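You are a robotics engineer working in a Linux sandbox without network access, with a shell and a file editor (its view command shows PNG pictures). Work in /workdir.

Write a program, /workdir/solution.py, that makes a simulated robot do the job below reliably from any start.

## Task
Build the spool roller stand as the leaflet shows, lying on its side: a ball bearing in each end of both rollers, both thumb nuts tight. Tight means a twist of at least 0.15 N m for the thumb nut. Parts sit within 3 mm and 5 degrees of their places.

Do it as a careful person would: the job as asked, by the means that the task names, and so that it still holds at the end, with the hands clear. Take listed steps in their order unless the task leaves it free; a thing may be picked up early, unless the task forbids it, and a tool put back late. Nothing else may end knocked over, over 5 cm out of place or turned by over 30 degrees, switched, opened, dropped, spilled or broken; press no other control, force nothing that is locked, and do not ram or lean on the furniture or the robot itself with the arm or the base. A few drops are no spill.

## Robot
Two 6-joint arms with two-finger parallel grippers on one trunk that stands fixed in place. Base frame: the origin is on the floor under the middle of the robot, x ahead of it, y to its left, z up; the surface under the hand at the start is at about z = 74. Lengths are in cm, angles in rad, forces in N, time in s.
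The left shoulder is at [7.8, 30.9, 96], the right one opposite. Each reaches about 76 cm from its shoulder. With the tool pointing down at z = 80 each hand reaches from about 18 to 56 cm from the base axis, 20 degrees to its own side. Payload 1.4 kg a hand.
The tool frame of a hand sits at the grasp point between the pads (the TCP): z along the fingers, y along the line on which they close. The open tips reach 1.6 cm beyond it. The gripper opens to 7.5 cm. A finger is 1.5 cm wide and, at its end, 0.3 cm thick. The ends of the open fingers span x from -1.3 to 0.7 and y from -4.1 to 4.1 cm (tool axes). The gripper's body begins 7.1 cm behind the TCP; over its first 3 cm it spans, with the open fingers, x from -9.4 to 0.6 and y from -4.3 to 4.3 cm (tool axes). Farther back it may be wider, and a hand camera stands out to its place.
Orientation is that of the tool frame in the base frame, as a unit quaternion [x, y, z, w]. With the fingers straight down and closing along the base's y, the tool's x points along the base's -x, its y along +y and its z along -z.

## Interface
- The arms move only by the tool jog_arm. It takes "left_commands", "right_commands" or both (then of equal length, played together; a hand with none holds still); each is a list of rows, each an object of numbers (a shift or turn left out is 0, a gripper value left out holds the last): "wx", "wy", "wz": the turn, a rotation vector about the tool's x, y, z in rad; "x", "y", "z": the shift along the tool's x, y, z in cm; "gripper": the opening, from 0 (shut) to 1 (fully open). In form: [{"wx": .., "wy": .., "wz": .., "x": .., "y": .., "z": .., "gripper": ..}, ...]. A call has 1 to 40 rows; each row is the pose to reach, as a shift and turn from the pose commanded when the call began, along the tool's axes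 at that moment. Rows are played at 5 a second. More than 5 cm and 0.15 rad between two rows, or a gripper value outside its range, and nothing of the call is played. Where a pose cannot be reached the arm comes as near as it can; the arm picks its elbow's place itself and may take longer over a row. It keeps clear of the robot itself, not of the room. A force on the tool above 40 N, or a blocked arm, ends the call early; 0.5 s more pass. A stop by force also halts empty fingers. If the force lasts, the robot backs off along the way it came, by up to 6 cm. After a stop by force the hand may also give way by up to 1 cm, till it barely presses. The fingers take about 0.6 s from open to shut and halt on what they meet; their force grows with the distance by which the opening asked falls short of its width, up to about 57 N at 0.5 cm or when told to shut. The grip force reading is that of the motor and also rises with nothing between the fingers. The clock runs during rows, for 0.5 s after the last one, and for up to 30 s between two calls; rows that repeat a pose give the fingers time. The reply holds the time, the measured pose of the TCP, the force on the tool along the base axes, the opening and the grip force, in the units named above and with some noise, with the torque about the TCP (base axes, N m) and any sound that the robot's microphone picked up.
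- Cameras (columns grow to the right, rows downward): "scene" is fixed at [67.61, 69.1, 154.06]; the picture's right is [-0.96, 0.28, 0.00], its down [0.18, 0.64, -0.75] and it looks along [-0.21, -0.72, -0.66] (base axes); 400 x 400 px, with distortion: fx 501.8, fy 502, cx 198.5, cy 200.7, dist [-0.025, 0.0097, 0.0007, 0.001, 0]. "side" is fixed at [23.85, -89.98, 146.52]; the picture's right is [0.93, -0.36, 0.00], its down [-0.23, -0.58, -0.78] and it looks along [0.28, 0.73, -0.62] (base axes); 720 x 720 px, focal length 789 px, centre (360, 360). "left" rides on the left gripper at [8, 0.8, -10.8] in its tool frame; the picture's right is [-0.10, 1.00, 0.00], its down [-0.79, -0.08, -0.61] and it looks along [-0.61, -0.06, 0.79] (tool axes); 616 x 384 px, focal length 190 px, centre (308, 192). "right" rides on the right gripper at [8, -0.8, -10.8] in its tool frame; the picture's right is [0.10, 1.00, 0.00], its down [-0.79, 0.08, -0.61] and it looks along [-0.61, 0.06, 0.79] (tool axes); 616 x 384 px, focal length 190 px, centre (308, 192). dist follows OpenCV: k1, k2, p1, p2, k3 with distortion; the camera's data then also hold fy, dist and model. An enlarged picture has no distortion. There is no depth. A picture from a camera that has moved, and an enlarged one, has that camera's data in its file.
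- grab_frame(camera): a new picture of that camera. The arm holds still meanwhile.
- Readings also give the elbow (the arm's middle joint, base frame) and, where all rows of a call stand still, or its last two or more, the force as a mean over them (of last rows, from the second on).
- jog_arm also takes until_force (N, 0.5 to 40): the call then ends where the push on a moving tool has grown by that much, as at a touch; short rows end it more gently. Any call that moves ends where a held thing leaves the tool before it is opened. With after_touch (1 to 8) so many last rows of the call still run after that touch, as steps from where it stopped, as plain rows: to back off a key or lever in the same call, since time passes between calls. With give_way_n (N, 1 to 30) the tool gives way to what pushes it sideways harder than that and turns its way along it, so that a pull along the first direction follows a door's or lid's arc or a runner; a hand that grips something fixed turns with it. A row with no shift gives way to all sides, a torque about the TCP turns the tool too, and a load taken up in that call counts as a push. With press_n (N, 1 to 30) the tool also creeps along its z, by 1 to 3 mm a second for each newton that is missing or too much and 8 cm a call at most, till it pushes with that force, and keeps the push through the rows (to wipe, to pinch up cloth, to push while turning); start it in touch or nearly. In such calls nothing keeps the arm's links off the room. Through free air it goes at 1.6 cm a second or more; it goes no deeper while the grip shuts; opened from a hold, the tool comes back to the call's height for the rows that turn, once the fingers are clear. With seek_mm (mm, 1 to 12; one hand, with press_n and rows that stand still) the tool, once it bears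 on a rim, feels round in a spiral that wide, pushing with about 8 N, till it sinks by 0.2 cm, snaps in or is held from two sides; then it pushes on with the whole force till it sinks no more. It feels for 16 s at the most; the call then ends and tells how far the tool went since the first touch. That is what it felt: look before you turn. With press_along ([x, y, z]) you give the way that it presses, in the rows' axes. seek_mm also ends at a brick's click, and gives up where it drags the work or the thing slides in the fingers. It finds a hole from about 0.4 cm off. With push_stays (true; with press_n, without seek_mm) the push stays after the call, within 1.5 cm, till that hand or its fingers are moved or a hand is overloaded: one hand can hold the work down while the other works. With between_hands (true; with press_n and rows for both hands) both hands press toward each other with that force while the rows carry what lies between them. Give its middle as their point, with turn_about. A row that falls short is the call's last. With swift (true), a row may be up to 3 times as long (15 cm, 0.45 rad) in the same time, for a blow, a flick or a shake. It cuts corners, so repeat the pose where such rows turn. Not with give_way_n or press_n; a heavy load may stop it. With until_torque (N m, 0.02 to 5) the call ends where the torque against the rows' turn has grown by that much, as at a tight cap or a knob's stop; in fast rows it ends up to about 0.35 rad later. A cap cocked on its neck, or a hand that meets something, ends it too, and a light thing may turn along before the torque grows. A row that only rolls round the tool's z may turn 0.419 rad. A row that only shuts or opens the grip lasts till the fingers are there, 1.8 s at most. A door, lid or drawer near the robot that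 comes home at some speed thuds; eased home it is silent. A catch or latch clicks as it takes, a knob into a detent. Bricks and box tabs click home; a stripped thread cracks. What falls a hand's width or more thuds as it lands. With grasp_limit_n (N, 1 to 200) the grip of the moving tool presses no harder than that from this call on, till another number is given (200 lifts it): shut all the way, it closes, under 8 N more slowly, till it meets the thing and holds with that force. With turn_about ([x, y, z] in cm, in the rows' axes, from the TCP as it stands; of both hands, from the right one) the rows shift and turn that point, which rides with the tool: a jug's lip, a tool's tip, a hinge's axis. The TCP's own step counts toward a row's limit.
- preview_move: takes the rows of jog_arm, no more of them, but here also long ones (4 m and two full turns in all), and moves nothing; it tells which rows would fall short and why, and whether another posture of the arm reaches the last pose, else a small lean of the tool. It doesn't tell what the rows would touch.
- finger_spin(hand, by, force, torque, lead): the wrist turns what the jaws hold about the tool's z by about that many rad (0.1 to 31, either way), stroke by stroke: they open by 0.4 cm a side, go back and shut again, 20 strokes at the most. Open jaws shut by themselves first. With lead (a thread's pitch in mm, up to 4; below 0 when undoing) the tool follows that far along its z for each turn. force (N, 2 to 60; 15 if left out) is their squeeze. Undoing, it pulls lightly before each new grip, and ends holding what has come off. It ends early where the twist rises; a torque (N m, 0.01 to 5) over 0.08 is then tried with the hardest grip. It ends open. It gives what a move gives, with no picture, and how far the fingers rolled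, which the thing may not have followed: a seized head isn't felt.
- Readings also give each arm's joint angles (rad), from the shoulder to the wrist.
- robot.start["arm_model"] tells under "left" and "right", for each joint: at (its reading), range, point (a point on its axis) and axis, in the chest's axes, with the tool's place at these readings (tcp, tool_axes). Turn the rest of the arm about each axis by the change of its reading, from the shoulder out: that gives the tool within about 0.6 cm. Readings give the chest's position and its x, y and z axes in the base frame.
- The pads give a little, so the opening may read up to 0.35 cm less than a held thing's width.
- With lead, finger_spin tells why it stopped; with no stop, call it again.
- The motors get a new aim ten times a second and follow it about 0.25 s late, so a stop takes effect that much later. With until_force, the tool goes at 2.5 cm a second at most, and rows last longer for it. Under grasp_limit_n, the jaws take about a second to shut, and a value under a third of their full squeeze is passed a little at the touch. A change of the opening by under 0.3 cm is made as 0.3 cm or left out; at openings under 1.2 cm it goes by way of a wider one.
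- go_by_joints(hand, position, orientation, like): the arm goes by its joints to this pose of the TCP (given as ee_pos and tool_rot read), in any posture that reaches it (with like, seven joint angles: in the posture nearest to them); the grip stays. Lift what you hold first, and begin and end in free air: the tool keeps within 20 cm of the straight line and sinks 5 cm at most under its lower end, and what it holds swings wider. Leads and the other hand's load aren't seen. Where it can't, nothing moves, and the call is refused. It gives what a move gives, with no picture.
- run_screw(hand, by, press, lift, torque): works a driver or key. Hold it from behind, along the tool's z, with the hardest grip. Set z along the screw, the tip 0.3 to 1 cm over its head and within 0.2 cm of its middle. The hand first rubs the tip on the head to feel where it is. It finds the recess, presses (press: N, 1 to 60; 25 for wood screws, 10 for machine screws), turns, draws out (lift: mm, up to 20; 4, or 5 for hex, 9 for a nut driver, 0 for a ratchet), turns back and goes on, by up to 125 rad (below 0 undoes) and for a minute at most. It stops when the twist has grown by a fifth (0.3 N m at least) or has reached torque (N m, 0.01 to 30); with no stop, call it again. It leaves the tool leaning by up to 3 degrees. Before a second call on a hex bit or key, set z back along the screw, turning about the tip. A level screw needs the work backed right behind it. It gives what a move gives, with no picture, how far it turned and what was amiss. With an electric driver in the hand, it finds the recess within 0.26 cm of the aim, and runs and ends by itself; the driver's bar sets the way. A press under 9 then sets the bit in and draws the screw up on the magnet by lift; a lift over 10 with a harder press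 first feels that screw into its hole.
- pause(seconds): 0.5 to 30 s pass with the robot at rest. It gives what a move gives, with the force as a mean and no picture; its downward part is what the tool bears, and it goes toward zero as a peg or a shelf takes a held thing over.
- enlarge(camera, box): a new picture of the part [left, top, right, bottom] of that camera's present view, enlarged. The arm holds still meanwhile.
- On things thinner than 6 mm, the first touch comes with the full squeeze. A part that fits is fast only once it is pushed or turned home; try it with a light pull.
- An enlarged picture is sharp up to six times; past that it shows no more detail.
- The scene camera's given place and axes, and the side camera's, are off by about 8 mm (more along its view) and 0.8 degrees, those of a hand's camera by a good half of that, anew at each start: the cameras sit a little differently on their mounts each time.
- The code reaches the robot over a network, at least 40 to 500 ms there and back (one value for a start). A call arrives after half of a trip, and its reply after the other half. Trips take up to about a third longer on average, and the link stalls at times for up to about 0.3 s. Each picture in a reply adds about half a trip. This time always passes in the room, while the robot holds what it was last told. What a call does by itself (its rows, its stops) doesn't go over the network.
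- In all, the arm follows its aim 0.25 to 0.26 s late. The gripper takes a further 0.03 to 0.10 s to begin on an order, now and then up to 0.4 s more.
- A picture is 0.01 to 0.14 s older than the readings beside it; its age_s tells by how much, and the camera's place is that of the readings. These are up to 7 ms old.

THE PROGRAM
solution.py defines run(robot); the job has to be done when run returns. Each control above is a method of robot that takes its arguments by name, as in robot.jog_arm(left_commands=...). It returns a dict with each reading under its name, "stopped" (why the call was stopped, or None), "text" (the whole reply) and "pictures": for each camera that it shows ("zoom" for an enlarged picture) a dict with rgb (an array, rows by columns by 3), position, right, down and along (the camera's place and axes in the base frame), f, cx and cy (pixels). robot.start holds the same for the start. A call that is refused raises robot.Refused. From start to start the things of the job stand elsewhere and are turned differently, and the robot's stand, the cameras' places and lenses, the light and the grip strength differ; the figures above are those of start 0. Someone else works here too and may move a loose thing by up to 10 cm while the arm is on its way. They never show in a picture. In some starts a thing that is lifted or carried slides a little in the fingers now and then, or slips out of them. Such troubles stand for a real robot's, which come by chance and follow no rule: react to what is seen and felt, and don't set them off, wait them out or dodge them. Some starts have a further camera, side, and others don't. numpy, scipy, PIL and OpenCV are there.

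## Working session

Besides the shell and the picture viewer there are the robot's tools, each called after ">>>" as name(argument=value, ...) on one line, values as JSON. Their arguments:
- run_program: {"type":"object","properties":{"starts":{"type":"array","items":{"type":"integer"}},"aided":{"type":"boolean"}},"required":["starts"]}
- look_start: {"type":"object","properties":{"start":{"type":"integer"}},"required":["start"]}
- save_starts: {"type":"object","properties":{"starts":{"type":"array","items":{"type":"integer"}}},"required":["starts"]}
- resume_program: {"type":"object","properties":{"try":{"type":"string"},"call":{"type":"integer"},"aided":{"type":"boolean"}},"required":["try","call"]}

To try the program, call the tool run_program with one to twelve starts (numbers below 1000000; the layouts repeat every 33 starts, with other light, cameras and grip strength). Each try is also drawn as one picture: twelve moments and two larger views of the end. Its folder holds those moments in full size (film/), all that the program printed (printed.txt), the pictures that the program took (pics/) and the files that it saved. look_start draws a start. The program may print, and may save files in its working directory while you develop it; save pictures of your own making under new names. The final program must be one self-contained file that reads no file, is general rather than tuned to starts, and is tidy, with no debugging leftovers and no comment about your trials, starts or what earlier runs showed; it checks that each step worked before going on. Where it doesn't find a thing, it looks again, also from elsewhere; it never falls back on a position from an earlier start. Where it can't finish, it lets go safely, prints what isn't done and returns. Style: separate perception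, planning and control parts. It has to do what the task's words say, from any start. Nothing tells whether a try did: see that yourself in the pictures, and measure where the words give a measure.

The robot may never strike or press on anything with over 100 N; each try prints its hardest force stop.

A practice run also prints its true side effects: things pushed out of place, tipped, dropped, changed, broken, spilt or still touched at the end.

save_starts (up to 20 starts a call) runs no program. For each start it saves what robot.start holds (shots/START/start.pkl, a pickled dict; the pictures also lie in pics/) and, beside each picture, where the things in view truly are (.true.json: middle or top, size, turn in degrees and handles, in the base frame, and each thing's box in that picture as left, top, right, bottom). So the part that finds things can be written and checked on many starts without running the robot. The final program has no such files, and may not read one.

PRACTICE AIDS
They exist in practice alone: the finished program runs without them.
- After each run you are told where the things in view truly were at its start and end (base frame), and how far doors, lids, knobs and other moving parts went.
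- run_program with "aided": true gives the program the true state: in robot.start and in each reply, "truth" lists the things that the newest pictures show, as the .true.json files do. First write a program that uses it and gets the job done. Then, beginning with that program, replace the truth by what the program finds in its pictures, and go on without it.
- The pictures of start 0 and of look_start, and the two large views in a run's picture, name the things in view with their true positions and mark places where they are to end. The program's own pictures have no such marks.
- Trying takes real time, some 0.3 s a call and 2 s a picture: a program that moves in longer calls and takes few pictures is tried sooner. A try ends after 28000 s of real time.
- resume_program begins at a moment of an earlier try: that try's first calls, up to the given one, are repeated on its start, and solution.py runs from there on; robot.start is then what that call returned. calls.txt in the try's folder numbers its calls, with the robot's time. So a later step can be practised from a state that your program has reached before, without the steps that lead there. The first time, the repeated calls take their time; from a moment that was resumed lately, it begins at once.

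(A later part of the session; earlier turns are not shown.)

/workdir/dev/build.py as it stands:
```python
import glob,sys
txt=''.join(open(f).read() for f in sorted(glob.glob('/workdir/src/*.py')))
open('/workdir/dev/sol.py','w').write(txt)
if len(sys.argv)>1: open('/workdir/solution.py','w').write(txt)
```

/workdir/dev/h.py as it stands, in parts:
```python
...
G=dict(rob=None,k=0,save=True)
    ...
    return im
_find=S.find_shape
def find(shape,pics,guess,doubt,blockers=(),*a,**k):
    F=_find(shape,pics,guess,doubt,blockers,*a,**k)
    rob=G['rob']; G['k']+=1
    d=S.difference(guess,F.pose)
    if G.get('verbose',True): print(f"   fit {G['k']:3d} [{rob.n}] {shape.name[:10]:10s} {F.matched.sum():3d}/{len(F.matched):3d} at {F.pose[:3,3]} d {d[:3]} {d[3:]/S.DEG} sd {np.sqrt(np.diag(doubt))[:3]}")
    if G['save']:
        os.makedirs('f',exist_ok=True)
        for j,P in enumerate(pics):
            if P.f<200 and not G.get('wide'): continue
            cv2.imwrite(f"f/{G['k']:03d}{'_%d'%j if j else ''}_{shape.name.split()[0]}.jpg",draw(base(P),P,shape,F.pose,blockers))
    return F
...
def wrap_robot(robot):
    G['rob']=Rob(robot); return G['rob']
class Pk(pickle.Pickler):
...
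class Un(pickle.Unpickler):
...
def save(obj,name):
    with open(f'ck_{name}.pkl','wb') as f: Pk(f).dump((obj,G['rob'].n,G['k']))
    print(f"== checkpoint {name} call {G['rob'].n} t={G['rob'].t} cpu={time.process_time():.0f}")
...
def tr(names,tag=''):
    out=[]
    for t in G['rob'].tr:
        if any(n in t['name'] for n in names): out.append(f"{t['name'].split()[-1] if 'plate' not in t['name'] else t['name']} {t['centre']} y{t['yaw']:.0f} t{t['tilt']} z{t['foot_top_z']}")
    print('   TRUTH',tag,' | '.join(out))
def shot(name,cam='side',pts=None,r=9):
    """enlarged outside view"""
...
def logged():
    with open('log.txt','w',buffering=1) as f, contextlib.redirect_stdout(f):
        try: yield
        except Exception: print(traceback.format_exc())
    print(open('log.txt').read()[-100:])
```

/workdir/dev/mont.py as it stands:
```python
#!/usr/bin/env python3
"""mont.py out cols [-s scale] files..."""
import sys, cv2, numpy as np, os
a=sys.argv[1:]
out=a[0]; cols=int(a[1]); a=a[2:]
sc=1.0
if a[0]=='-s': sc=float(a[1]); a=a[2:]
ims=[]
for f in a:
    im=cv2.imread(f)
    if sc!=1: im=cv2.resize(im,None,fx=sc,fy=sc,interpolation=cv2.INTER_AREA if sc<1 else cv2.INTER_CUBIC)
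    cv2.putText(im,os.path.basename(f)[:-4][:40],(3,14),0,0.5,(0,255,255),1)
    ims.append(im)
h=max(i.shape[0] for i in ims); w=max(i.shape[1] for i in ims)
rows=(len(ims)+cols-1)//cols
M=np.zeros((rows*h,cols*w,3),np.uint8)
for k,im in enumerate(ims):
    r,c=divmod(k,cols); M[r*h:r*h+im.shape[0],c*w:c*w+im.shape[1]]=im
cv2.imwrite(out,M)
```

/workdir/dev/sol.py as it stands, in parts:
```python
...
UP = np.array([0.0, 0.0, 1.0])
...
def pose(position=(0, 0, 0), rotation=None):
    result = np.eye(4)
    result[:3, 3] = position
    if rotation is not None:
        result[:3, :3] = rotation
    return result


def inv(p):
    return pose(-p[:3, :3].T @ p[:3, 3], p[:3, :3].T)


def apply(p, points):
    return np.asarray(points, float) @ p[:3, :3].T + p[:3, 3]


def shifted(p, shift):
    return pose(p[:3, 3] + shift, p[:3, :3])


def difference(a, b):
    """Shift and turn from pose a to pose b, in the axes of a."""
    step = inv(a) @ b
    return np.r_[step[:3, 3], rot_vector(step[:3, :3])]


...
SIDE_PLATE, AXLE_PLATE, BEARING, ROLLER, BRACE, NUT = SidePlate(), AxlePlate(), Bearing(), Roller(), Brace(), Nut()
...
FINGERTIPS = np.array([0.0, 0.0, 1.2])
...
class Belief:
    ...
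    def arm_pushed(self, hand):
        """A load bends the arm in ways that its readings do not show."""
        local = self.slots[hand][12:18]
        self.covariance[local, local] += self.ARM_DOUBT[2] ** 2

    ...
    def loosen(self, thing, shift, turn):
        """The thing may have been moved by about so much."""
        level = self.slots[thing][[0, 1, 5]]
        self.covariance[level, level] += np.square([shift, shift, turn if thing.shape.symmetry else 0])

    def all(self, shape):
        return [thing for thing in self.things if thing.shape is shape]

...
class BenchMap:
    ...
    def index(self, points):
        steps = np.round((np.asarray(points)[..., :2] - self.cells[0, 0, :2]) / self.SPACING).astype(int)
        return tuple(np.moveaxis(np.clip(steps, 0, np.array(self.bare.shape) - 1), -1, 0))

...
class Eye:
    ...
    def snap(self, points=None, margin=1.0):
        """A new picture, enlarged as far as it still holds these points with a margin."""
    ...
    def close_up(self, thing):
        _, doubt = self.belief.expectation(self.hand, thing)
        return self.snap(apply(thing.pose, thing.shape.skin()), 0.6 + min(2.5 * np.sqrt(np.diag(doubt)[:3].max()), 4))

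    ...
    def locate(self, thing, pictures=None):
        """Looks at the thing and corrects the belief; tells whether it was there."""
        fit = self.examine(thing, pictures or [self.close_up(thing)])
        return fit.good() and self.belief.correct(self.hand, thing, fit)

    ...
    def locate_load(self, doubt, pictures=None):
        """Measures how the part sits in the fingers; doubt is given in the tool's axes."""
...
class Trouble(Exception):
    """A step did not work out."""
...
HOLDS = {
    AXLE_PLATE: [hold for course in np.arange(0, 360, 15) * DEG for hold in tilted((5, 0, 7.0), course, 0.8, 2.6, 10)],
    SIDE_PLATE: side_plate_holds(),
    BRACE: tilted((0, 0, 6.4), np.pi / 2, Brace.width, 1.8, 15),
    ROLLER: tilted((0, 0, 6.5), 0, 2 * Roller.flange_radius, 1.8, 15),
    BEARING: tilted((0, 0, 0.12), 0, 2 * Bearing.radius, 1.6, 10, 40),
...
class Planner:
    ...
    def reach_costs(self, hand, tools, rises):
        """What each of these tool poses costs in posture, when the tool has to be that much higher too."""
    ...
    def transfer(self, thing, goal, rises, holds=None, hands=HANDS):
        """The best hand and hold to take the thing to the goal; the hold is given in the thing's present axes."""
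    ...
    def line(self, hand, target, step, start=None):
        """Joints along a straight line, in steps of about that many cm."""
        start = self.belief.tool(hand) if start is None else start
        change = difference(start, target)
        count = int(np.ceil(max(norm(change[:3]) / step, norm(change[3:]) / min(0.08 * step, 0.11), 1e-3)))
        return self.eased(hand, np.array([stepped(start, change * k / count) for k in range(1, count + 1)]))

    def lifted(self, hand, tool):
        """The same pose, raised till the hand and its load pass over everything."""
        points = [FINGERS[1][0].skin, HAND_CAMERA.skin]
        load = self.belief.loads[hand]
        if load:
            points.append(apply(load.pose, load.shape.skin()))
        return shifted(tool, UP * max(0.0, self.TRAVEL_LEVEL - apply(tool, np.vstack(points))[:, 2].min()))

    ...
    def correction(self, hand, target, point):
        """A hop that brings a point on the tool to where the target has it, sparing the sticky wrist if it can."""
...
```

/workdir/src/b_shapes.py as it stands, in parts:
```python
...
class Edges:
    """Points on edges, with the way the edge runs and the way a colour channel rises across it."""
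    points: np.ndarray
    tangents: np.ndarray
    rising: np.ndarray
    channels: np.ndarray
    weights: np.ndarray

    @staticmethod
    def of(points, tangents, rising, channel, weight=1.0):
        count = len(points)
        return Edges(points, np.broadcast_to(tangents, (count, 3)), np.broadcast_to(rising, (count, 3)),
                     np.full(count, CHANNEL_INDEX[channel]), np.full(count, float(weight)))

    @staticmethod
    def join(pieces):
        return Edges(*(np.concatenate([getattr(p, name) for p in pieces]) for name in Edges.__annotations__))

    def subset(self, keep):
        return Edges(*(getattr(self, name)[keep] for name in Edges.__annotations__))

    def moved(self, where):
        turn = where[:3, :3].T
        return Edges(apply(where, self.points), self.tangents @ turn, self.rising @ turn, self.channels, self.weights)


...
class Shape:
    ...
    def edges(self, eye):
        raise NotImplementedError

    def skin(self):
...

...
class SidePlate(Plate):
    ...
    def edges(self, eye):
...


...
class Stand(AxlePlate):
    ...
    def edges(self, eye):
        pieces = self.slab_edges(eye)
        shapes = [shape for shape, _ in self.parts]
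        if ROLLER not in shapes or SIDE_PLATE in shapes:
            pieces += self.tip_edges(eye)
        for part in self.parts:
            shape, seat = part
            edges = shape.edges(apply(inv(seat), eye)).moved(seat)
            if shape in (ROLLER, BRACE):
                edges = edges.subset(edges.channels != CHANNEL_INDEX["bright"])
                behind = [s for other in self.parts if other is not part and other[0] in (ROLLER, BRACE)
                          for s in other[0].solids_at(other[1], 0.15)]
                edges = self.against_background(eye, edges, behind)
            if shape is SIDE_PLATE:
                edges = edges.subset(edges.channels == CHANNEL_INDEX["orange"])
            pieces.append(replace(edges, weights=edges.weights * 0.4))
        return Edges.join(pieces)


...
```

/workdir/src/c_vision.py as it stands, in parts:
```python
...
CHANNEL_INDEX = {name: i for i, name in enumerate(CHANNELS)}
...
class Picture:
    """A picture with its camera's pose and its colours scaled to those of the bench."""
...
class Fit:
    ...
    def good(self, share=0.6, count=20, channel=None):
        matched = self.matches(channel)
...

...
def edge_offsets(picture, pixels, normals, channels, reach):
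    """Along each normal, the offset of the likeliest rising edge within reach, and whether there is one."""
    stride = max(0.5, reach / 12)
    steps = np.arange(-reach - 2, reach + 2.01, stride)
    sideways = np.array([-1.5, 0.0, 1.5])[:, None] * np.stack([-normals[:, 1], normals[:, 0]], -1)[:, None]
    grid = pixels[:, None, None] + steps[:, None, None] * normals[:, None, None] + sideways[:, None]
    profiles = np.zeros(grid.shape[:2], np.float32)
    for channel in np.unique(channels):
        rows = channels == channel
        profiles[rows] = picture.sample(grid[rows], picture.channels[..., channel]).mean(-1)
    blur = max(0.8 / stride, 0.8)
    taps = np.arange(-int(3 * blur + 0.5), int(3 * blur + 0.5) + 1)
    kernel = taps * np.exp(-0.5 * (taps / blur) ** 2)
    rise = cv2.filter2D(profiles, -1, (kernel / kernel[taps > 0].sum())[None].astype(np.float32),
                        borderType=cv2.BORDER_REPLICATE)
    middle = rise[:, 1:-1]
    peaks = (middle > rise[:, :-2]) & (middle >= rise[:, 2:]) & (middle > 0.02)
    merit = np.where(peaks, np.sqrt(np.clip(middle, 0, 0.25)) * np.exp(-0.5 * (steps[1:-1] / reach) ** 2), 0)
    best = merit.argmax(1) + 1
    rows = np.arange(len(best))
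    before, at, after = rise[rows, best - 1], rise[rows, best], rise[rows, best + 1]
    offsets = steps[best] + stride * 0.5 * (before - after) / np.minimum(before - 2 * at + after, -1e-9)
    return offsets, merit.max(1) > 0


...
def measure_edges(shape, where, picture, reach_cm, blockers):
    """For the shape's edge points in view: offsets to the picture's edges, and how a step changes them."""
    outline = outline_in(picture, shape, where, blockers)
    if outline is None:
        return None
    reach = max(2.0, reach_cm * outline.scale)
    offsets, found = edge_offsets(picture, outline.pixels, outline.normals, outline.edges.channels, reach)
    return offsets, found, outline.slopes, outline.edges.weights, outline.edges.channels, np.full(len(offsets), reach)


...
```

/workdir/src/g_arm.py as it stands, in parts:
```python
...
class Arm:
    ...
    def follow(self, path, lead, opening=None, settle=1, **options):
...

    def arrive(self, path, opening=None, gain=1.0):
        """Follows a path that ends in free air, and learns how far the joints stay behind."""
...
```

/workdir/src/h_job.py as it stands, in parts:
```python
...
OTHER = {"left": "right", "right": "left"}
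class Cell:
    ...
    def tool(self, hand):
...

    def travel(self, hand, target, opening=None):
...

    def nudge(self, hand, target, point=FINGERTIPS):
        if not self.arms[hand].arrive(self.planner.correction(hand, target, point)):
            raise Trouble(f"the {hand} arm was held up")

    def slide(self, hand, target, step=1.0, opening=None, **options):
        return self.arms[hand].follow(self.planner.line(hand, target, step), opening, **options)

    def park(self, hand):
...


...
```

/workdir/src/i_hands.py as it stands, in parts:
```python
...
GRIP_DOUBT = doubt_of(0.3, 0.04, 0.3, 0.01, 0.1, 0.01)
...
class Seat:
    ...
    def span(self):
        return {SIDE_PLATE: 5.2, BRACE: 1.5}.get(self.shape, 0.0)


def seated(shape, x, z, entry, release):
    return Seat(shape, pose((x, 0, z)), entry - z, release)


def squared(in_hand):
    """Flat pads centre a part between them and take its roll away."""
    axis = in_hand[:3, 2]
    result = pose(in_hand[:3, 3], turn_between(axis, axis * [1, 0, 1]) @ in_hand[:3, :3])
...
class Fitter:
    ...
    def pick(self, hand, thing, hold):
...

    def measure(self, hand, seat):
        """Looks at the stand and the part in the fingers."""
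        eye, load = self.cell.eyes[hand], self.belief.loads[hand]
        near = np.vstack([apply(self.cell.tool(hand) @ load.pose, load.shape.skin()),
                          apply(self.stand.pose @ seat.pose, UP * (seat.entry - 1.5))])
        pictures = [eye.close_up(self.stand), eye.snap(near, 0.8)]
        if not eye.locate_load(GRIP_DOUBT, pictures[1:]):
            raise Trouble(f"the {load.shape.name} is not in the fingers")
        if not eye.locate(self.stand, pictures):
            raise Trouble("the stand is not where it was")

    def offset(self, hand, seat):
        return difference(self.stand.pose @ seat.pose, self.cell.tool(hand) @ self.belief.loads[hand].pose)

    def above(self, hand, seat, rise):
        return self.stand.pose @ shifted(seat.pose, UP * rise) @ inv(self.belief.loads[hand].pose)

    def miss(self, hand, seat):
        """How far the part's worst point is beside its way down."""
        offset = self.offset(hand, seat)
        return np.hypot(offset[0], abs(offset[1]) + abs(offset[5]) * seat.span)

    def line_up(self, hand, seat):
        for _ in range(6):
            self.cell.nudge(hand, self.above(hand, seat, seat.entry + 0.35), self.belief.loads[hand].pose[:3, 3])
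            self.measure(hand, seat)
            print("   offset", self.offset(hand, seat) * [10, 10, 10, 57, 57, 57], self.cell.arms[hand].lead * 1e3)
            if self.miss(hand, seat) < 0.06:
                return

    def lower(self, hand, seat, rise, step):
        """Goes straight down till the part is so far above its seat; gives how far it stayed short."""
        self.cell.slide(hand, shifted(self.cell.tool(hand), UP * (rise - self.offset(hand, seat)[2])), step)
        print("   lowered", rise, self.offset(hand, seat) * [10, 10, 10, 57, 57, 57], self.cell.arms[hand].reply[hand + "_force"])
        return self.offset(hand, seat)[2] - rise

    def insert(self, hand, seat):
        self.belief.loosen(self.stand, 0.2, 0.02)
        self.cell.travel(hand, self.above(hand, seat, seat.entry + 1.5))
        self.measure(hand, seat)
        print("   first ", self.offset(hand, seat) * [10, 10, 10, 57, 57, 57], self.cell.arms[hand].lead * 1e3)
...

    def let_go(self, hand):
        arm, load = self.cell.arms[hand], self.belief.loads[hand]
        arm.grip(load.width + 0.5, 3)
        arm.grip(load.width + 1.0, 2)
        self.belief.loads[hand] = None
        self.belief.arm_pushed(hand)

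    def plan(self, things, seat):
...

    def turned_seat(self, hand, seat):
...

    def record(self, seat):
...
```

```bash
cd /workdir && python3 - <<'EOF'
p='src/h_job.py'; s=open(p).read()
s=s.replace('''    def nudge(self, hand, target, point=FINGERTIPS):
        if not self.arms[hand].arrive(self.planner.correction(hand, target, point)):
            raise Trouble(f"the {hand} arm was held up")

    def slide(self, hand, target, step=1.0, opening=None, **options):
        return self.arms[hand].follow(self.planner.line(hand, target, step), opening, **options)
''','''    def nudge(self, hand, target, point=FINGERTIPS, gain=1.0):
        if not self.arms[hand].arrive(self.planner.correction(hand, target, point), gain=gain):
            raise Trouble(f"the {hand} arm was held up")

    def slide(self, hand, target, step=1.0, opening=None, start=None, **options):
        arm = self.arms[hand]
        return arm.follow(self.planner.line(hand, target, step, start), arm.lag, opening, **options)
''')
open(p,'w').write(s)

p='src/i_hands.py'; s=open(p).read()
old=s[s.index('    def measure(self'):s.index('    def let_go(self')]
new='''    def measure(self, hand, seat):
        """Looks at the stand and the part in the fingers."""
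        eye, load = self.cell.eyes[hand], self.belief.loads[hand]
        near = np.vstack([apply(self.cell.tool(hand) @ load.pose, load.shape.skin()),
                          apply(self.stand.pose @ seat.pose, UP * (seat.entry - 1.5))])
        pictures = [eye.close_up(self.stand), eye.snap(near, 0.8)]
        if not eye.locate_load(GRIP_DOUBT, pictures[1:]):
            raise Trouble(f"the {load.shape.name} is not in the fingers")
        if not eye.locate(self.stand, pictures):
            raise Trouble("the stand is not where it was")
        print("   offset", self.offset(hand, seat) * [10, 10, 10, 57, 57, 57], self.cell.arms[hand].lead * 1e3)

    def offset(self, hand, seat):
        return difference(self.stand.pose @ seat.pose, self.cell.tool(hand) @ self.belief.loads[hand].pose)

    def above(self, hand, seat, rise):
        return self.stand.pose @ shifted(seat.pose, UP * rise) @ inv(self.belief.loads[hand].pose)

    def miss(self, hand, seat):
        """How far the part's worst point is beside its way down."""
        offset = self.offset(hand, seat)
        return np.hypot(offset[0], abs(offset[1]) + abs(offset[5]) * seat.span)

    def approach(self, hand, seat):
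        """Brings the part over its seat, by way of a place from which the side plate does not hide the stand."""
        self.belief.loosen(self.stand, 0.2, 0.02)
        if seat.shape is SIDE_PLATE:
            target = self.above(hand, seat, seat.entry + 2.0)
            asides = np.array([shifted(target, target[:3, 1] * [side, side, 0]) for side in (-6, 6)])
            self.cell.travel(hand, asides[self.planner.reach_costs(hand, asides, (0,)).argmin()])
            self.measure(hand, seat)
        self.cell.travel(hand, self.above(hand, seat, seat.entry + 1.5))
        self.measure(hand, seat)

    def line_up(self, hand, seat):
        for count in range(1, 6):
            point = self.belief.loads[hand].pose[:3, 3]
            self.cell.nudge(hand, self.above(hand, seat, seat.entry + 0.4), point, 1 / count)
            self.measure(hand, seat)
            if self.miss(hand, seat) < seat.tolerance:
                return

    def lower(self, hand, seat, start, first, last, step):
        """Moves the part along the vertical through a pose of the tool, from one height over its seat to another."""
        level = (inv(self.stand.pose @ seat.pose) @ start @ self.belief.loads[hand].pose)[2, 3]
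        self.cell.slide(hand, shifted(start, UP * (last - level)), step, start=shifted(start, UP * (first - level)))
        print("   lowered", last, self.offset(hand, seat) * [10, 10, 10, 57, 57, 57], self.cell.arms[hand].reply[hand + "_force"])

    def sinks_to(self, hand, seat, rise):
        """Whether the part has got down to this height over its seat; a look decides if the readings cannot."""
        if self.offset(hand, seat)[2] - rise > 0.12:
            self.belief.arm_pushed(hand)
            self.belief.loosen(self.stand, 0.1, 0.01)
            self.measure(hand, seat)
        return self.offset(hand, seat)[2] - rise < 0.4

    def insert(self, hand, seat):
        self.approach(hand, seat)
        for _ in range(4):
            self.line_up(hand, seat)
            start, level = self.cell.tool(hand), self.offset(hand, seat)[2]
            inside = max(seat.entry - 0.75, seat.release)
            self.lower(hand, seat, start, level, inside, 0.14)
            level = inside
            if self.sinks_to(hand, seat, inside):
                if inside - seat.release > 2:
                    self.lower(hand, seat, start, level, seat.release + 1.2, 0.5)
                    level = seat.release + 1.2
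                if level > seat.release:
                    self.lower(hand, seat, start, level, seat.release, 0.14)
                    level = seat.release
                self.belief.arm_pushed(hand)
                self.belief.loosen(self.stand, 0.1, 0.01)
                self.measure(hand, seat)
                if self.offset(hand, seat)[2] < seat.release + seat.slack:
                    return
            self.lower(hand, seat, start, level, seat.entry + 1.3, 0.4)
            self.belief.loosen(self.stand, 0.2, 0.02)
            self.measure(hand, seat)
        raise Trouble(f"the {seat.shape.name} does not go in")

'''
s=s.replace(old,new)
s=s.replace('''        return {SIDE_PLATE: 5.2, BRACE: 1.5}.get(self.shape, 0.0)
''','''        return {SIDE_PLATE: 5.2, BRACE: 1.5}.get(self.shape, 0.0)

    @property
    def tolerance(self):
        return 0.07 if self.span else 0.11

    @property
    def slack(self):
        return 0.7 if self.shape is BEARING else 0.4
''')
open(p,'w').write(s)
EOF
python3 dev/build.py
cat > solution.py <<'EOF'
import sys,os,pickle; sys.path.insert(0,'/workdir/dev')
import h as H, sol as S, numpy as np
def run(robot):
  with H.logged():
    rob=H.wrap_robot(robot); cell,F=H.load('/workdir/runs/017_start10/ck_step5.pkl'); b=cell.belief; stand=F.stand
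    for a in cell.arms.values(): a.lag=a.lead
    seat=S.seated(S.SIDE_PLATE,0,8.5,10.15,-.1)
    nm=seat.shape.name
    hand,hold,thing=F.plan(b.all(seat.shape),seat); cell.park(S.OTHER[hand])
    F.pick(hand,thing,hold)
    seat=F.turned_seat(hand,seat)
    F.insert(hand,seat)
    F.let_go(hand); F.record(seat)
    cell.slide(hand,cell.planner.lifted(hand,cell.tool(hand)),1.2)
    b.loosen(stand,0.3,0.03); cell.eyes[hand].locate(stand); H.tr([nm,'axle']); H.shot('done',pts=stand.place+[0,0,6])
    H.save((cell,F),'plate')
    seat=S.seated(S.NUT,5.2,9.3,10.15,0.7)
    holds=[h for h in S.HOLDS[S.NUT] if h.cost==0]
    goal=stand.pose@seat.pose
    cost,hand,hold,thing=min((cell.planner.transfer(t,goal,(0,3),holds)+(t,) for t in b.all(S.NUT)),key=lambda p:p[0])
    print(cost,hand); cell.park(S.OTHER[hand])
    F.pick(hand,thing,hold)
    seat=F.turned_seat(hand,seat)
    F.approach(hand,seat); F.line_up(hand,seat)
    H.tr(['nut','axle']); H.shot('nut',pts=stand.place+[0,0,9],r=7)
    H.save((cell,F,seat,hand),'nut')
EOF
```

```text
(no output)
```

>>> resume_program(try="017_start10", call=375, aided=true)

```text
start 10: the program ran to its end; ended at 710 s after 20 calls; force stops 0; side effects: sr cheek is still touched; picture: runs/019_start10/film.png
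truly, at the start (base frame, cm): axle plate middle [35.2, -3.2, 79.0], turned -61.0 degrees; ball bearing middle [34.7, 32.8, 75.9], turned -97.0 degrees; flanged roller middle [53.5, 11.5, 77.7], turned 169.0 degrees; ball bearing middle [33.4, 22.5, 75.9], turned -97.0 degrees; ball bearing middle [34.0, 27.6, 75.9], turned -97.0 degrees; flanged roller middle [44.8, 36.3, 77.7], turned 14.0 degrees; ball bearing middle [32.8, 17.3, 75.9], turned -97.0 degrees; cross brace middle [54.9, -34.5, 79.0], turned -63.0 degrees; side plate middle [52.1, -19.4, 75.6], turned -88.0 degrees; thumb nut middle [38.3, -20.4, 74.7], turned -29.0 degrees; thumb nut middle [27.4, -18.7, 74.7], turned 50.0 degrees; peg board middle [33.7, 25.1, 75.1], turned -97.0 degrees; plate rest middle [52.1, -19.4, 74.6], turned -88.0 degrees; brace holder middle [54.9, -34.5, 74.6], turned -63.0 degrees
truly, at the end (base frame, cm): axle plate middle [35.4, -3.5, 79.0], turned -61.0 degrees; ball bearing middle [32.9, 1.0, 75.3], turned -151.0 degrees; flanged roller middle [37.9, -8.1, 78.7], turned 134.0 degrees; ball bearing middle [37.9, -8.1, 82.1], turned -167.0 degrees; ball bearing middle [32.9, 1.0, 82.1], turned -137.0 degrees; flanged roller middle [32.9, 1.0, 78.7], turned -47.0 degrees; ball bearing middle [37.9, -8.1, 75.3], turned -122.0 degrees; cross brace middle [35.4, -3.5, 78.6], turned -61.0 degrees; side plate middle [35.5, -3.6, 85.1], turned -61.0 degrees; thumb nut middle [38.3, -20.4, 74.7], turned -29.0 degrees; thumb nut middle [27.4, -18.7, 74.7], turned 50.0 degrees; plate rest middle [52.2, -19.4, 74.6], turned -88.0 degrees; peg board middle [34.0, 25.1, 75.1], turned -97.0 degrees; leaflet middle [73.0, 1.8, 87.3], turned -77.0 degrees; brace holder middle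 [55.0, -34.5, 74.6], turned -63.0 degrees
sure
    raise Trouble("the stand is not where it was")
sol.Trouble: the stand is not where it was
```

```bash
cd /workdir && cat runs/019_start10/log.txt | cut -c1-200; ls runs/019_start10/f; python3 dev/mont.py view/x.png 3 runs/019_start10/f/*axle*
```

```text
   plan side plate 0.51 right 10
   fit 247 [379] side plate 211/216 at [ 52.11 -19.56  75.13] d [ 0.1  -0.02 -0.04] [-0.03 -0.52 -0.07] sd [0.3  0.29 0.18]
   fit 248 [382] side plate 215/216 at [ 52.09 -19.31  75.16] d [-0.12 -0.03 -0.01] [ 0.04 -0.02  0.09] sd [0.15 0.13 0.11]
   pick miss [ 1.9   0.54  0.65 -0.1  -0.24  0.24]
   width 4.9 55.5
   fit 249 [386] side plate 169/182 at [ 52.06 -19.39  77.41] d [-0.   -0.01  0.01] [ 0.23 -0.03 -0.  ] sd [0.3  0.04 0.3 ]
   place cost 0.24478048906715716
   fit 250 [389] side plate 156/182 at [30.17 -6.29 86.07] d [0.01 0.01 0.03] [ 0.14 -0.14  0.01] sd [0.3  0.04 0.3 ]
   fit 251 [389] axle plate 408/598 at [35.27 -3.45 74.  ] d [-0.15 -0.2  -0.  ] [-0.65  0.18  0.35] sd [0.38 0.4  0.17]
   offset [  0.02 -59.43  35.16   0.23  -0.16   0.23] [  3.89  -0.49   6.78 -11.92  11.74  15.09]
   fit 252 [392] side plate 172/183 at [35.44 -3.34 85.69] d [-0.01 -0.   -0.02] [ 0.04  0.17 -0.08] sd [0.3  0.04 0.3 ]
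   fit 253 [392] axle plate  44/ 64 at [35.43 -3.37 74.05] d [-0.07 -0.1   0.05] [-0.1   0.07 -0.06] sd [0.18 0.2  0.13]
   offset [-0.28  0.04 31.41  0.17  0.13  0.04] [ 2.16  2.38  4.2  -9.03 10.75 14.7 ]
   fit 254 [395] side plate 178/182 at [35.56 -3.39 84.52] d [ 0. -0.  0.] [0.15 0.01 0.  ] sd [0.3  0.04 0.3 ]
   fit 255 [395] axle plate  31/ 56 at [35.53 -3.41 74.  ] d [ 0.03 -0.01 -0.  ] [-0.03  0.02 -0.09] sd [0.1  0.11 0.1 ]
Traceback (most recent call last):
  File "/workdir/dev/h.py", line 99, in logged
    try: yield
         ^^^^^
  File "solution.py", line 12, in run
    F.insert(hand,seat)
    ~~~~~~~~^^^^^^^^^^^
  File "/workdir/dev/sol.py", line 1667, in insert
    self.line_up(hand, seat)
    ~~~~~~~~~~~~^^^^^^^^^^^^
  File "/workdir/dev/sol.py", line 1646, in line_up
    self.measure(hand, seat)
    ~~~~~~~~~~~~^^^^^^^^^^^^
  File "/workdir/dev/sol.py", line 1617, in measure
    raise Trouble("the stand is not where it was")
sol.Trouble: the stand is not where it was

247_side.jpg
248_side.jpg
249_side.jpg
250_side.jpg
251_1_axle.jpg
251_axle.jpg
252_side.jpg
253_1_axle.jpg
253_axle.jpg
254_side.jpg
255_1_axle.jpg
255_axle.jpg
```

View /workdir/view/x.png

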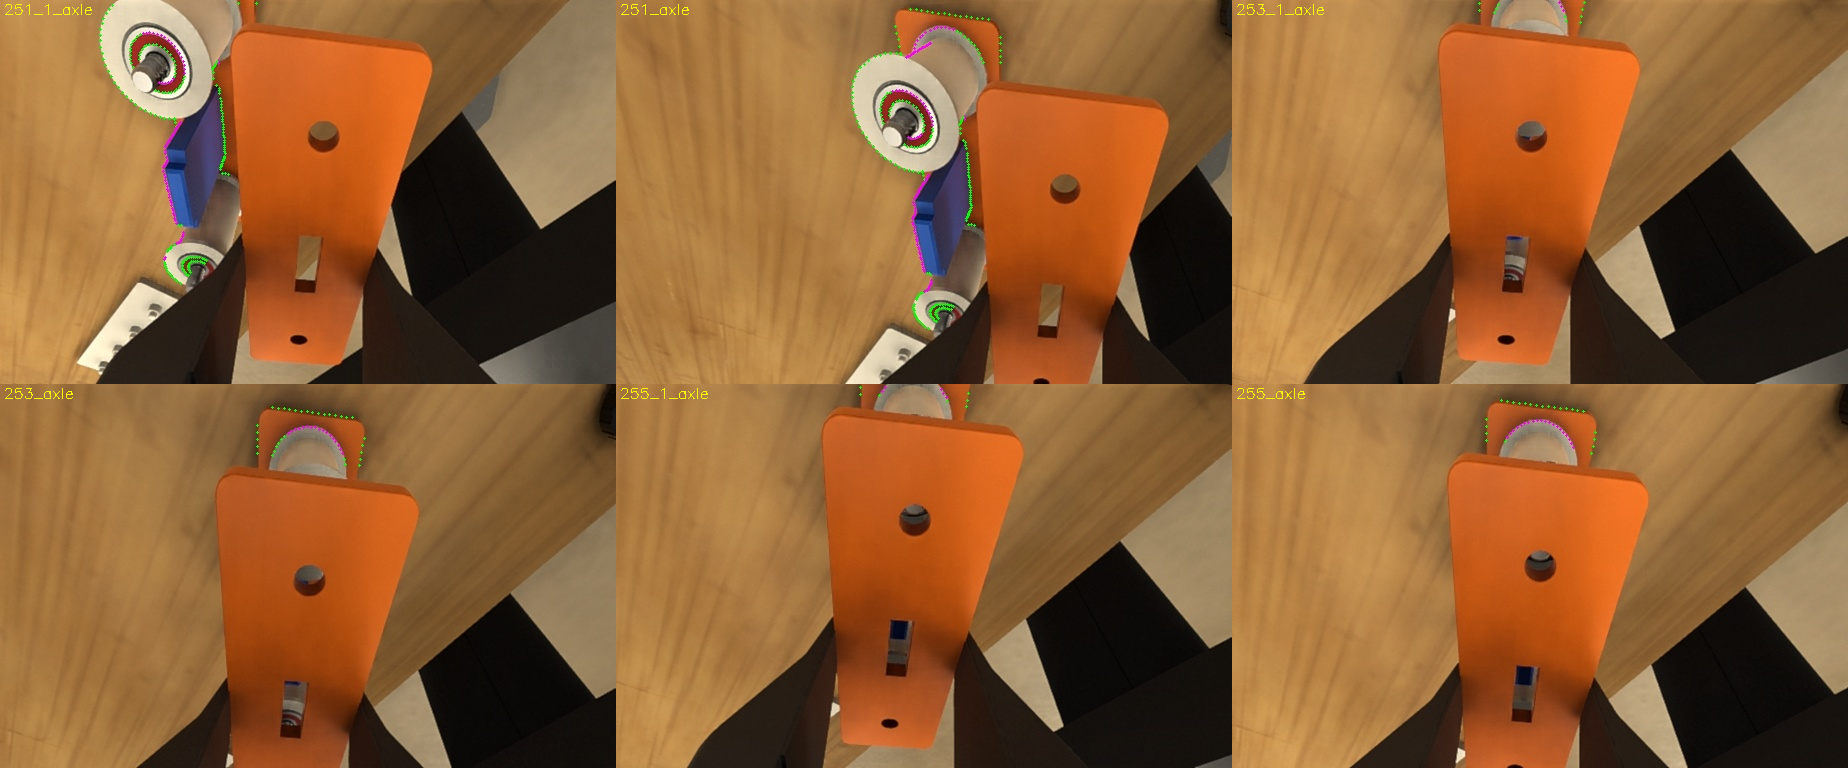

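```bash
cd /workdir && python3 - <<'EOF'
p='dev/h.py'; s=open(p).read()
s=s.replace('''    if G['save']:
        os.makedirs('f',exist_ok=True)
        for j,P''','''    if G.get('dump') and (G['dump']=='all' or not F.good()):
        os.makedirs('f',exist_ok=True)
        with open(f"f/{G['k']:03d}.pkl",'wb') as f: Pk(f).dump((shape,[pack(P) for P in pics],guess,doubt,blockers,F))
    if G['save'] is True or (G['save']=='bad' and not F.good(0.7)):
        os.makedirs('f',exist_ok=True)
        for j,P''')
s=s.replace('''_find=S.find_shape''','''def pack(P): return dict(rgb=np.clip(P.rgb*150+.5,0,255).astype(np.uint8),pose=P.pose,f=P.f,centre=P.centre,blockers=P.blockers)
def unpack(d):
    p=d['pose']; P=S.Picture(dict(rgb=d['rgb'],position=p[:3,3],right=p[:3,0],down=p[:3,1],along=p[:3,2],f=d['f'],cx=d['centre'][0]+.5,cy=d['centre'][1]+.5),np.ones(3)/150)
    P.blockers=d['blockers']; return P
def loadfit(path):
    shape,pics,guess,doubt,blockers,F=Un(open(path,'rb')).load()
    return shape,[unpack(d) for d in pics],guess,doubt,blockers,F
_find=S.find_shape''')
open(p,'w').write(s)
p='src/c_vision.py'; s=open(p).read()
s=s.replace('''    reach = max(2.0, reach_cm * outline.scale)
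    offsets, found = edge_offsets(picture, outline.pixels, outline.normals, outline.edges.channels, reach)
    return offsets, found, outline.slopes, outline.edges.weights, outline.edges.channels, np.full(len(offsets), reach)''','''    reach = np.maximum(2.0, (reach_cm + outline.edges.play) * outline.scale + 2 * (outline.edges.play > 0))
    offsets, found = edge_offsets(picture, outline.pixels, outline.normals, outline.edges.channels, reach)
    return offsets, found, outline.slopes, outline.edges.weights, outline.edges.channels, reach''')
s=s.replace('''    stride = max(0.5, reach / 12)
    steps = np.arange(-reach - 2, reach + 2.01, stride)''','''    stride = max(0.5, reach.max() / 12)
    steps = np.arange(-reach.max() - 2, reach.max() + 2.01, stride)''')
s=s.replace('''np.exp(-0.5 * (steps[1:-1] / reach) ** 2), 0)''','''np.exp(-0.5 * (steps[1:-1] / reach[:, None]) ** 2), 0)''')
open(p,'w').write(s)
p='src/b_shapes.py'; s=open(p).read()
s=s.replace('''    weights: np.ndarray

    @staticmethod''','''    weights: np.ndarray
    play: np.ndarray              # how far a loose part may have the edge out of place

    @staticmethod''')
s=s.replace('''np.full(count, CHANNEL_INDEX[channel]), np.full(count, float(weight)))''','''np.full(count, CHANNEL_INDEX[channel]), np.full(count, float(weight)), np.zeros(count))''')
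s=s.replace('''        return Edges(apply(where, self.points), self.tangents @ turn, self.rising @ turn, self.channels, self.weights)''','''        return replace(self, points=apply(where, self.points), tangents=self.tangents @ turn, rising=self.rising @ turn)''')
s=s.replace('''pieces.append(replace(edges, weights=edges.weights * 0.4))''','''pieces.append(replace(edges, weights=edges.weights * 0.6, play=edges.play + 0.08))''')
open(p,'w').write(s)
EOF
python3 dev/build.py; sed -i "s/    for a in cell.arms.values(): a.lag=a.lead/    H.G['dump']='all'\n    for a in cell.arms.values(): a.lag=a.lead/" solution.py
```

```text
(no output)
```

>>> resume_program(try="017_start10", call=375, aided=true)

```text
start 10: the program ran to its end; ended at 778 s after 77 calls; force stops 0; side effects: sr cheek is still touched; picture: runs/020_start10/film.png
truly, at the start (base frame, cm): axle plate middle [35.2, -3.2, 79.0], turned -61.0 degrees; ball bearing middle [34.7, 32.8, 75.9], turned -97.0 degrees; flanged roller middle [53.5, 11.5, 77.7], turned 169.0 degrees; ball bearing middle [33.4, 22.5, 75.9], turned -97.0 degrees; ball bearing middle [34.0, 27.6, 75.9], turned -97.0 degrees; flanged roller middle [44.8, 36.3, 77.7], turned 14.0 degrees; ball bearing middle [32.8, 17.3, 75.9], turned -97.0 degrees; cross brace middle [54.9, -34.5, 79.0], turned -63.0 degrees; side plate middle [52.1, -19.4, 75.6], turned -88.0 degrees; thumb nut middle [38.3, -20.4, 74.7], turned -29.0 degrees; thumb nut middle [27.4, -18.7, 74.7], turned 50.0 degrees; peg board middle [33.7, 25.1, 75.1], turned -97.0 degrees; plate rest middle [52.1, -19.4, 74.6], turned -88.0 degrees; brace holder middle [54.9, -34.5, 74.6], turned -63.0 degrees
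truly, at the end (base frame, cm): axle plate middle [35.4, -3.6, 79.0], turned -61.0 degrees; flanged roller middle [38.0, -8.2, 78.7], turned 134.0 degrees; ball bearing middle [37.9, -8.1, 82.1], turned -167.0 degrees; ball bearing middle [32.9, 1.0, 82.1], turned -137.0 degrees; flanged roller middle [33.0, 1.0, 78.7], turned -47.0 degrees; cross brace middle [35.4, -3.5, 78.6], turned -61.0 degrees; side plate middle [35.7, -4.1, 85.4], turned -61.0 degrees; thumb nut middle [38.3, -20.4, 74.7], turned -29.0 degrees; thumb nut middle [27.4, -18.7, 74.7], turned 50.0 degrees; plate rest middle [52.1, -19.4, 74.6], turned -88.0 degrees; peg board middle [34.0, 25.1, 75.1], turned -97.0 degrees; leaflet middle [73.0, 1.8, 87.3], turned -77.0 degrees; brace holder middle [55.0, -34.5, 74.6], turned -63.0 degrees
 raise Trouble(f"the {seat.shape.name} does not go in")
sol.Trouble: the side plate does not go in
```

```bash
cd /workdir && cat runs/020_start10/log.txt | cut -c1-200
```

```text
   plan side plate 0.51 right 10
   fit 247 [379] side plate 211/216 at [ 52.11 -19.47  75.15] d [ 0.01 -0.02 -0.02] [-0.01 -0.58  0.01] sd [0.3  0.29 0.18]
   fit 248 [382] side plate 214/216 at [ 52.1  -19.37  75.14] d [-0.01 -0.02 -0.03] [ 0.05 -0.05  0.09] sd [0.15 0.13 0.11]
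   pick miss [-0.91 -0.15 -0.63  0.17  0.03 -0.12]
   width 4.9 54.6
   fit 249 [386] side plate 167/182 at [ 52.3  -19.5   77.63] d [-0.04 -0.01  0.3 ] [0.1  0.04 0.03] sd [0.3  0.04 0.3 ]
   place cost 0.243525356486876
   fit 250 [389] side plate 150/182 at [30.24 -6.49 86.02] d [0.01 0.01 0.02] [ 0.01 -0.13  0.04] sd [0.3  0.04 0.3 ]
   fit 251 [389] axle plate 570/613 at [35.24 -3.41 74.05] d [-0.2  -0.21  0.05] [-0.51  0.09  0.58] sd [0.38 0.4  0.17]
   offset [  2.5  -59.5   34.26   0.21  -0.16  -0.52] [ 3.91  1.53  3.   -8.56 11.39 15.18]
   fit 252 [392] side plate 172/182 at [35.42 -3.3  85.74] d [-0.01 -0.01 -0.02] [ 0.1   0.18 -0.06] sd [0.3  0.04 0.3 ]
   fit 253 [392] axle plate  58/ 58 at [35.38 -3.4  74.03] d [-0.01 -0.09  0.02] [-0.11  0.1  -0.1 ] sd [0.18 0.2  0.13]
   offset [-0.75  0.6  32.12  0.28 -0.05  0.03] [ 1.5   2.09  5.16 -8.57  7.67 12.79]
   fit 254 [395] side plate 180/182 at [35.44 -3.46 84.5 ] d [-0.  0.  0.] [ 0.16 -0.01  0.  ] sd [0.3  0.04 0.3 ]
   fit 255 [395] axle plate  49/ 49 at [35.48 -3.39 74.03] d [0.01 0.02 0.03] [ 0.02  0.12 -0.06] sd [0.1  0.12 0.1 ]
   offset [ 0.36 -0.65 19.7   0.13 -0.42 -0.39] [ 1.13  1.99  2.46 -5.94  3.88  5.25]
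   fit 256 [398] side plate 179/182 at [35.44 -3.37 84.63] d [-0.  0.  0.] [ 0.1  -0.   -0.01] sd [0.3  0.04 0.3 ]
   fit 257 [398] axle plate  50/ 52 at [35.45 -3.42 74.01] d [ 0.   -0.02  0.01] [-0.04  0.12 -0.06] sd [0.09 0.1  0.09]
   offset [-0.59  0.09 21.21  0.12  0.07  0.51] [ 1.26  2.65  3.06 -7.65  7.02 13.84]
   fit 258 [401] side plate 180/182 at [35.55 -3.52 84.6 ] d [ 0.  0. -0.] [-0.02  0.   -0.  ] sd [0.3  0.04 0.3 ]
   fit 259 [401] axle plate  47/ 50 at [35.46 -3.43 74.01] d [-0.   -0.02  0.01] [-0.03  0.14 -0.05] sd [0.08 0.09 0.09]
   offset [ 1.05  0.28 20.88  0.04 -0.21 -0.14] [ 1.94  3.06  3.   -7.4   4.07  5.12]
   fit 260 [404] side plate 181/182 at [35.48 -3.49 84.55] d [-0. -0.  0.] [0.04 0.   0.  ] sd [0.3  0.04 0.3 ]
   fit 261 [404] axle plate  46/ 49 at [35.46 -3.41 74.01] d [-0.04  0.    0.01] [0.   0.17 0.02] sd [0.08 0.09 0.09]
   offset [ 0.6  -0.24 20.41 -0.06 -0.3  -0.04] [ 2.35  2.74  3.47 -8.23  5.58  5.88]
   lowered 0.9000000000000004 [ 1.05 -0.53 13.41  0.   -0.63 -0.04] [1.4, 1.1, 12.4]
   fit 262 [407] side plate 178/182 at [35.49 -3.58 83.84] d [0. 0. 0.] [ 0.05 -0.02 -0.02] sd [0.3  0.04 0.3 ]
   fit 263 [407] axle plate  52/ 52 at [35.48 -3.52 73.97] d [ 0.05 -0.03 -0.03] [-0.09  0.23 -0.21] sd [0.22 0.25 0.16]
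   offset [ 0.28 -0.34 13.68  0.14 -0.85  0.14] [ 2.35  2.74  3.47 -8.23  5.58  5.88]
   lowered 2.95 [ 0.41  1.4  25.31  0.14 -0.65  0.01] [0.8, -0.2, -3.0]
   fit 264 [410] side plate 174/182 at [35.64 -3.47 85.03] d [-0. -0. -0.] [0.04 0.   0.01] sd [0.3  0.04 0.3 ]
   fit 265 [410] axle plate  51/ 51 at [35.55 -3.48 74.08] d [-0.    0.05  0.08] [ 0.08  0.22 -0.07] sd [0.23 0.24 0.12]
   offset [ 0.07  1.   24.52  0.1  -0.84  0.1 ] [ 2.35  2.74  3.47 -8.23  5.58  5.88]
   fit 266 [413] side plate 178/182 at [35.51 -3.44 84.58] d [ 0.  0. -0.] [-0.05  0.   -0.  ] sd [0.3  0.04 0.3 ]
   fit 267 [413] axle plate  52/ 52 at [35.51 -3.51 74.01] d [-0.04 -0.    0.01] [-0.01  0.24  0.01] sd [0.09 0.11 0.11]
   offset [-1.    0.33 20.73  0.1  -0.16  0.18] [-0.16  3.51  3.45 -6.55  5.17  7.  ]
   fit 268 [416] side plate 180/182 at [35.5  -3.64 84.5 ] d [-0. -0. -0.] [ 0.04 -0.01  0.01] sd [0.3  0.04 0.3 ]
   fit 269 [416] axle plate  52/ 52 at [35.51 -3.6  74.02] d [ 0.   -0.04  0.02] [-0.04  0.19 -0.  ] sd [0.08 0.09 0.09]
   offset [ 0.01 -0.39 19.78 -0.05 -0.45 -0.15] [-0.24  2.88  3.25 -7.16  3.92  3.4 ]
   lowered 0.9000000000000004 [ 1.65  0.27 13.02  0.15 -0.79 -0.44] [-0.6, 0.0, 9.1]
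   fit 270 [419] side plate 180/182 at [35.64 -3.75 83.81] d [-0. -0.  0.] [-0.04 -0.04  0.  ] sd [0.3  0.04 0.3 ]
   fit 271 [419] axle plate  51/ 52 at [35.6  -3.75 73.95] d [ 0.14 -0.01 -0.05] [-0.09  0.18 -0.12] sd [0.22 0.25 0.17]
   offset [ 0.05  0.2  13.53  0.19 -0.98 -0.32] [-0.24  2.88  3.25 -7.16  3.92  3.4 ]
   lowered 2.95 [ 0.97  1.23 25.86  0.05 -0.94 -0.44] [0.0, -0.7, -3.6]
   fit 272 [422] side plate 170/182 at [35.74 -3.72 85.09] d [-0.  0. -0.] [-0.12 -0.04 -0.02] sd [0.3  0.04 0.3 ]
   fit 273 [422] axle plate  51/ 51 at [35.61 -3.71 74.05] d [0.02 0.01 0.05] [ 0.04  0.22 -0.17] sd [0.23 0.24 0.12]
   offset [ 0.4   1.2  25.39 -0.11 -1.17 -0.3 ] [-0.24  2.88  3.25 -7.16  3.92  3.4 ]
   fit 274 [425] side plate 181/182 at [35.61 -3.81 84.5 ] d [-0. -0.  0.] [ 0.08 -0.01  0.02] sd [0.3  0.04 0.3 ]
   fit 275 [425] axle plate  51/ 51 at [35.55 -3.6  74.07] d [-0.18  0.03  0.07] [0.1  0.29 0.15] sd [0.1  0.12 0.11]
   offset [ 1.65 -0.32 19.29 -0.28  0.04  0.21] [  3.1   -0.05   5.3  -11.26   9.49  13.55]
   fit 276 [428] side plate 179/182 at [35.61 -3.8  84.61] d [ 0.  0. -0.] [-0.03  0.   -0.01] sd [0.3  0.04 0.3 ]
   fit 277 [428] axle plate  54/ 54 at [35.58 -3.78 74.01] d [-0.   -0.01  0.01] [-0.    0.17 -0.01] sd [0.08 0.1  0.1 ]
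   offset [ 0.08  0.18 20.93  0.11 -0.11  0.15] [ 2.99  1.67  3.73 -9.53  6.93  8.63]
   lowered 0.9000000000000004 [ 0.99  0.23 12.61  0.32 -0.84  0.03] [-1.1, 1.0, 8.7]
   fit 278 [431] side plate 180/182 at [35.66 -3.89 83.77] d [0. 0. 0.] [ 0.05 -0.23 -0.02] sd [0.3  0.04 0.3 ]
   fit 279 [431] axle plate  52/ 52 at [35.6  -3.9  73.97] d [ 0.07 -0.03 -0.03] [-0.08  0.2  -0.18] sd [0.22 0.25 0.17]
   offset [ 0.    0.4  12.95  0.45 -1.25  0.18] [ 2.99  1.67  3.73 -9.53  6.93  8.63]
   lowered -0.1 [ 0.81 -0.59  9.46  0.3  -1.43  0.1 ] [-2.4, -0.6, 26.5]
   fit 280 [434] side plate 163/170 at [35.61 -3.99 83.45] d [ 0.01 -0.    0.  ] [ 0.03 -0.41 -0.  ] sd [0.3  0.04 0.3 ]
   fit 281 [434] axle plate  52/ 52 at [35.51 -4.06 73.81] d [ 0.09 -0.19 -0.19] [-0.36  0.24 -0.23] sd [0.21 0.25 0.18]
   offset [-0.37  0.62 11.31  0.69 -2.05  0.31] [ 2.99  1.67  3.73 -9.53  6.93  8.63]
   lowered 2.95 [ 0.21  2.12 24.79  0.56 -1.35  0.03] [0.1, 0.4, -2.1]
   fit 282 [437] side plate 175/182 at [35.85 -3.87 84.98] d [ 0.  0. -0.] [-0.06 -0.13  0.  ] sd [0.3  0.04 0.3 ]
   fit 283 [437] axle plate  50/ 52 at [35.79 -3.74 74.11] d [-0.13  0.23  0.11] [0.15 0.23 0.17] sd [0.23 0.24 0.12]
   offset [ 1.07  0.15 23.74  0.34 -1.71 -0.14] [ 2.99  1.67  3.73 -9.53  6.93  8.63]
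   fit 284 [440] side plate 175/182 at [35.73 -3.74 84.55] d [-0.  0. -0.] [-0.02 -0.   -0.01] sd [0.3  0.04 0.3 ]
   fit 285 [440] axle plate  52/ 53 at [35.6  -3.75 74.09] d [-0.16 -0.08  0.09] [0.05 0.2  0.14] sd [0.1  0.12 0.12]
   offset [ 0.2   1.24 19.64  0.12  0.01 -0.08] [ 1.34  3.01  1.42 -4.7   7.95  9.01]
   fit 286 [443] side plate 180/182 at [35.69 -3.92 84.57] d [-0. -0. -0.] [-0.   -0.01  0.01] sd [0.3  0.04 0.3 ]
   fit 287 [443] axle plate  52/ 52 at [35.67 -3.89 74.04] d [ 0.01 -0.01  0.04] [ 0.03  0.07 -0.  ] sd [0.08 0.09 0.1 ]
   offset [ 0.31  0.08 20.32 -0.05 -0.26 -0.06] [ 1.29  3.02  1.79 -5.54  4.84  8.21]
   lowered 0.9000000000000004 [ 1.78  0.45 12.3   0.26 -0.89 -0.05] [1.0, 2.6, 11.6]
   fit 288 [446] side plate 180/182 at [35.8  -4.05 83.75] d [ 0.01 -0.    0.01] [-0.05 -1.18 -0.03] sd [0.3  0.04 0.3 ]
   fit 289 [446] axle plate  50/ 51 at [35.73 -3.99 74.  ] d [ 0.11  0.02 -0.  ] [-0.01  0.12 -0.26] sd [0.22 0.25 0.17]
   offset [ 0.69  0.27 12.46  0.22 -2.16  0.17] [ 1.29  3.02  1.79 -5.54  4.84  8.21]
   lowered -0.1 [ 1.53 -1.25  9.47  0.   -2.24 -0.07] [-2.6, -0.3, 25.5]
   fit 290 [449] side plate 170/172 at [35.67 -4.16 83.45] d [-0. -0.  0.] [-0.05 -0.   -0.  ] sd [0.3  0.04 0.3 ]
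   fit 291 [449] axle plate  50/ 50 at [35.54 -4.18 73.81] d [ 0.11 -0.24 -0.19] [-0.42  0.12 -0.27] sd [0.21 0.25 0.18]
   offset [ 0.33  0.48 11.32  0.37 -2.34  0.18] [ 1.29  3.02  1.79 -5.54  4.84  8.21]
   lowered 2.95 [ 0.57  1.46 24.66 -0.14 -2.1  -0.01] [-0.1, 0.3, -3.0]
   fit 292 [452] side plate 174/182 at [35.87 -4.01 84.97] d [ 0.  0. -0.] [ 0.02 -0.04  0.  ] sd [0.3  0.04 0.3 ]
   fit 293 [452] axle plate  46/ 49 at [35.85 -3.76 74.07] d [-0.18  0.26  0.07] [0.1  0.19 0.03] sd [0.23 0.24 0.12]
   offset [ 2.04 -0.88 24.   -0.22 -2.32 -0.04] [ 1.29  3.02  1.79 -5.54  4.84  8.21]
Traceback (most recent call last):
  File "/workdir/dev/h.py", line 109, in logged
    try: yield
         ^^^^^
  File "solution.py", line 13, in run
    F.insert(hand,seat)
    ~~~~~~~~^^^^^^^^^^^
  File "/workdir/dev/sol.py", line 1688, in insert
    raise Trouble(f"the {seat.shape.name} does not go in")
sol.Trouble: the side plate does not go in
```

```bash
cd /workdir && python3 dev/mont.py view/x.png 3 runs/020_start10/f/{260,262,270,280,290,292}_side.jpg
```

```text
(no output)
```

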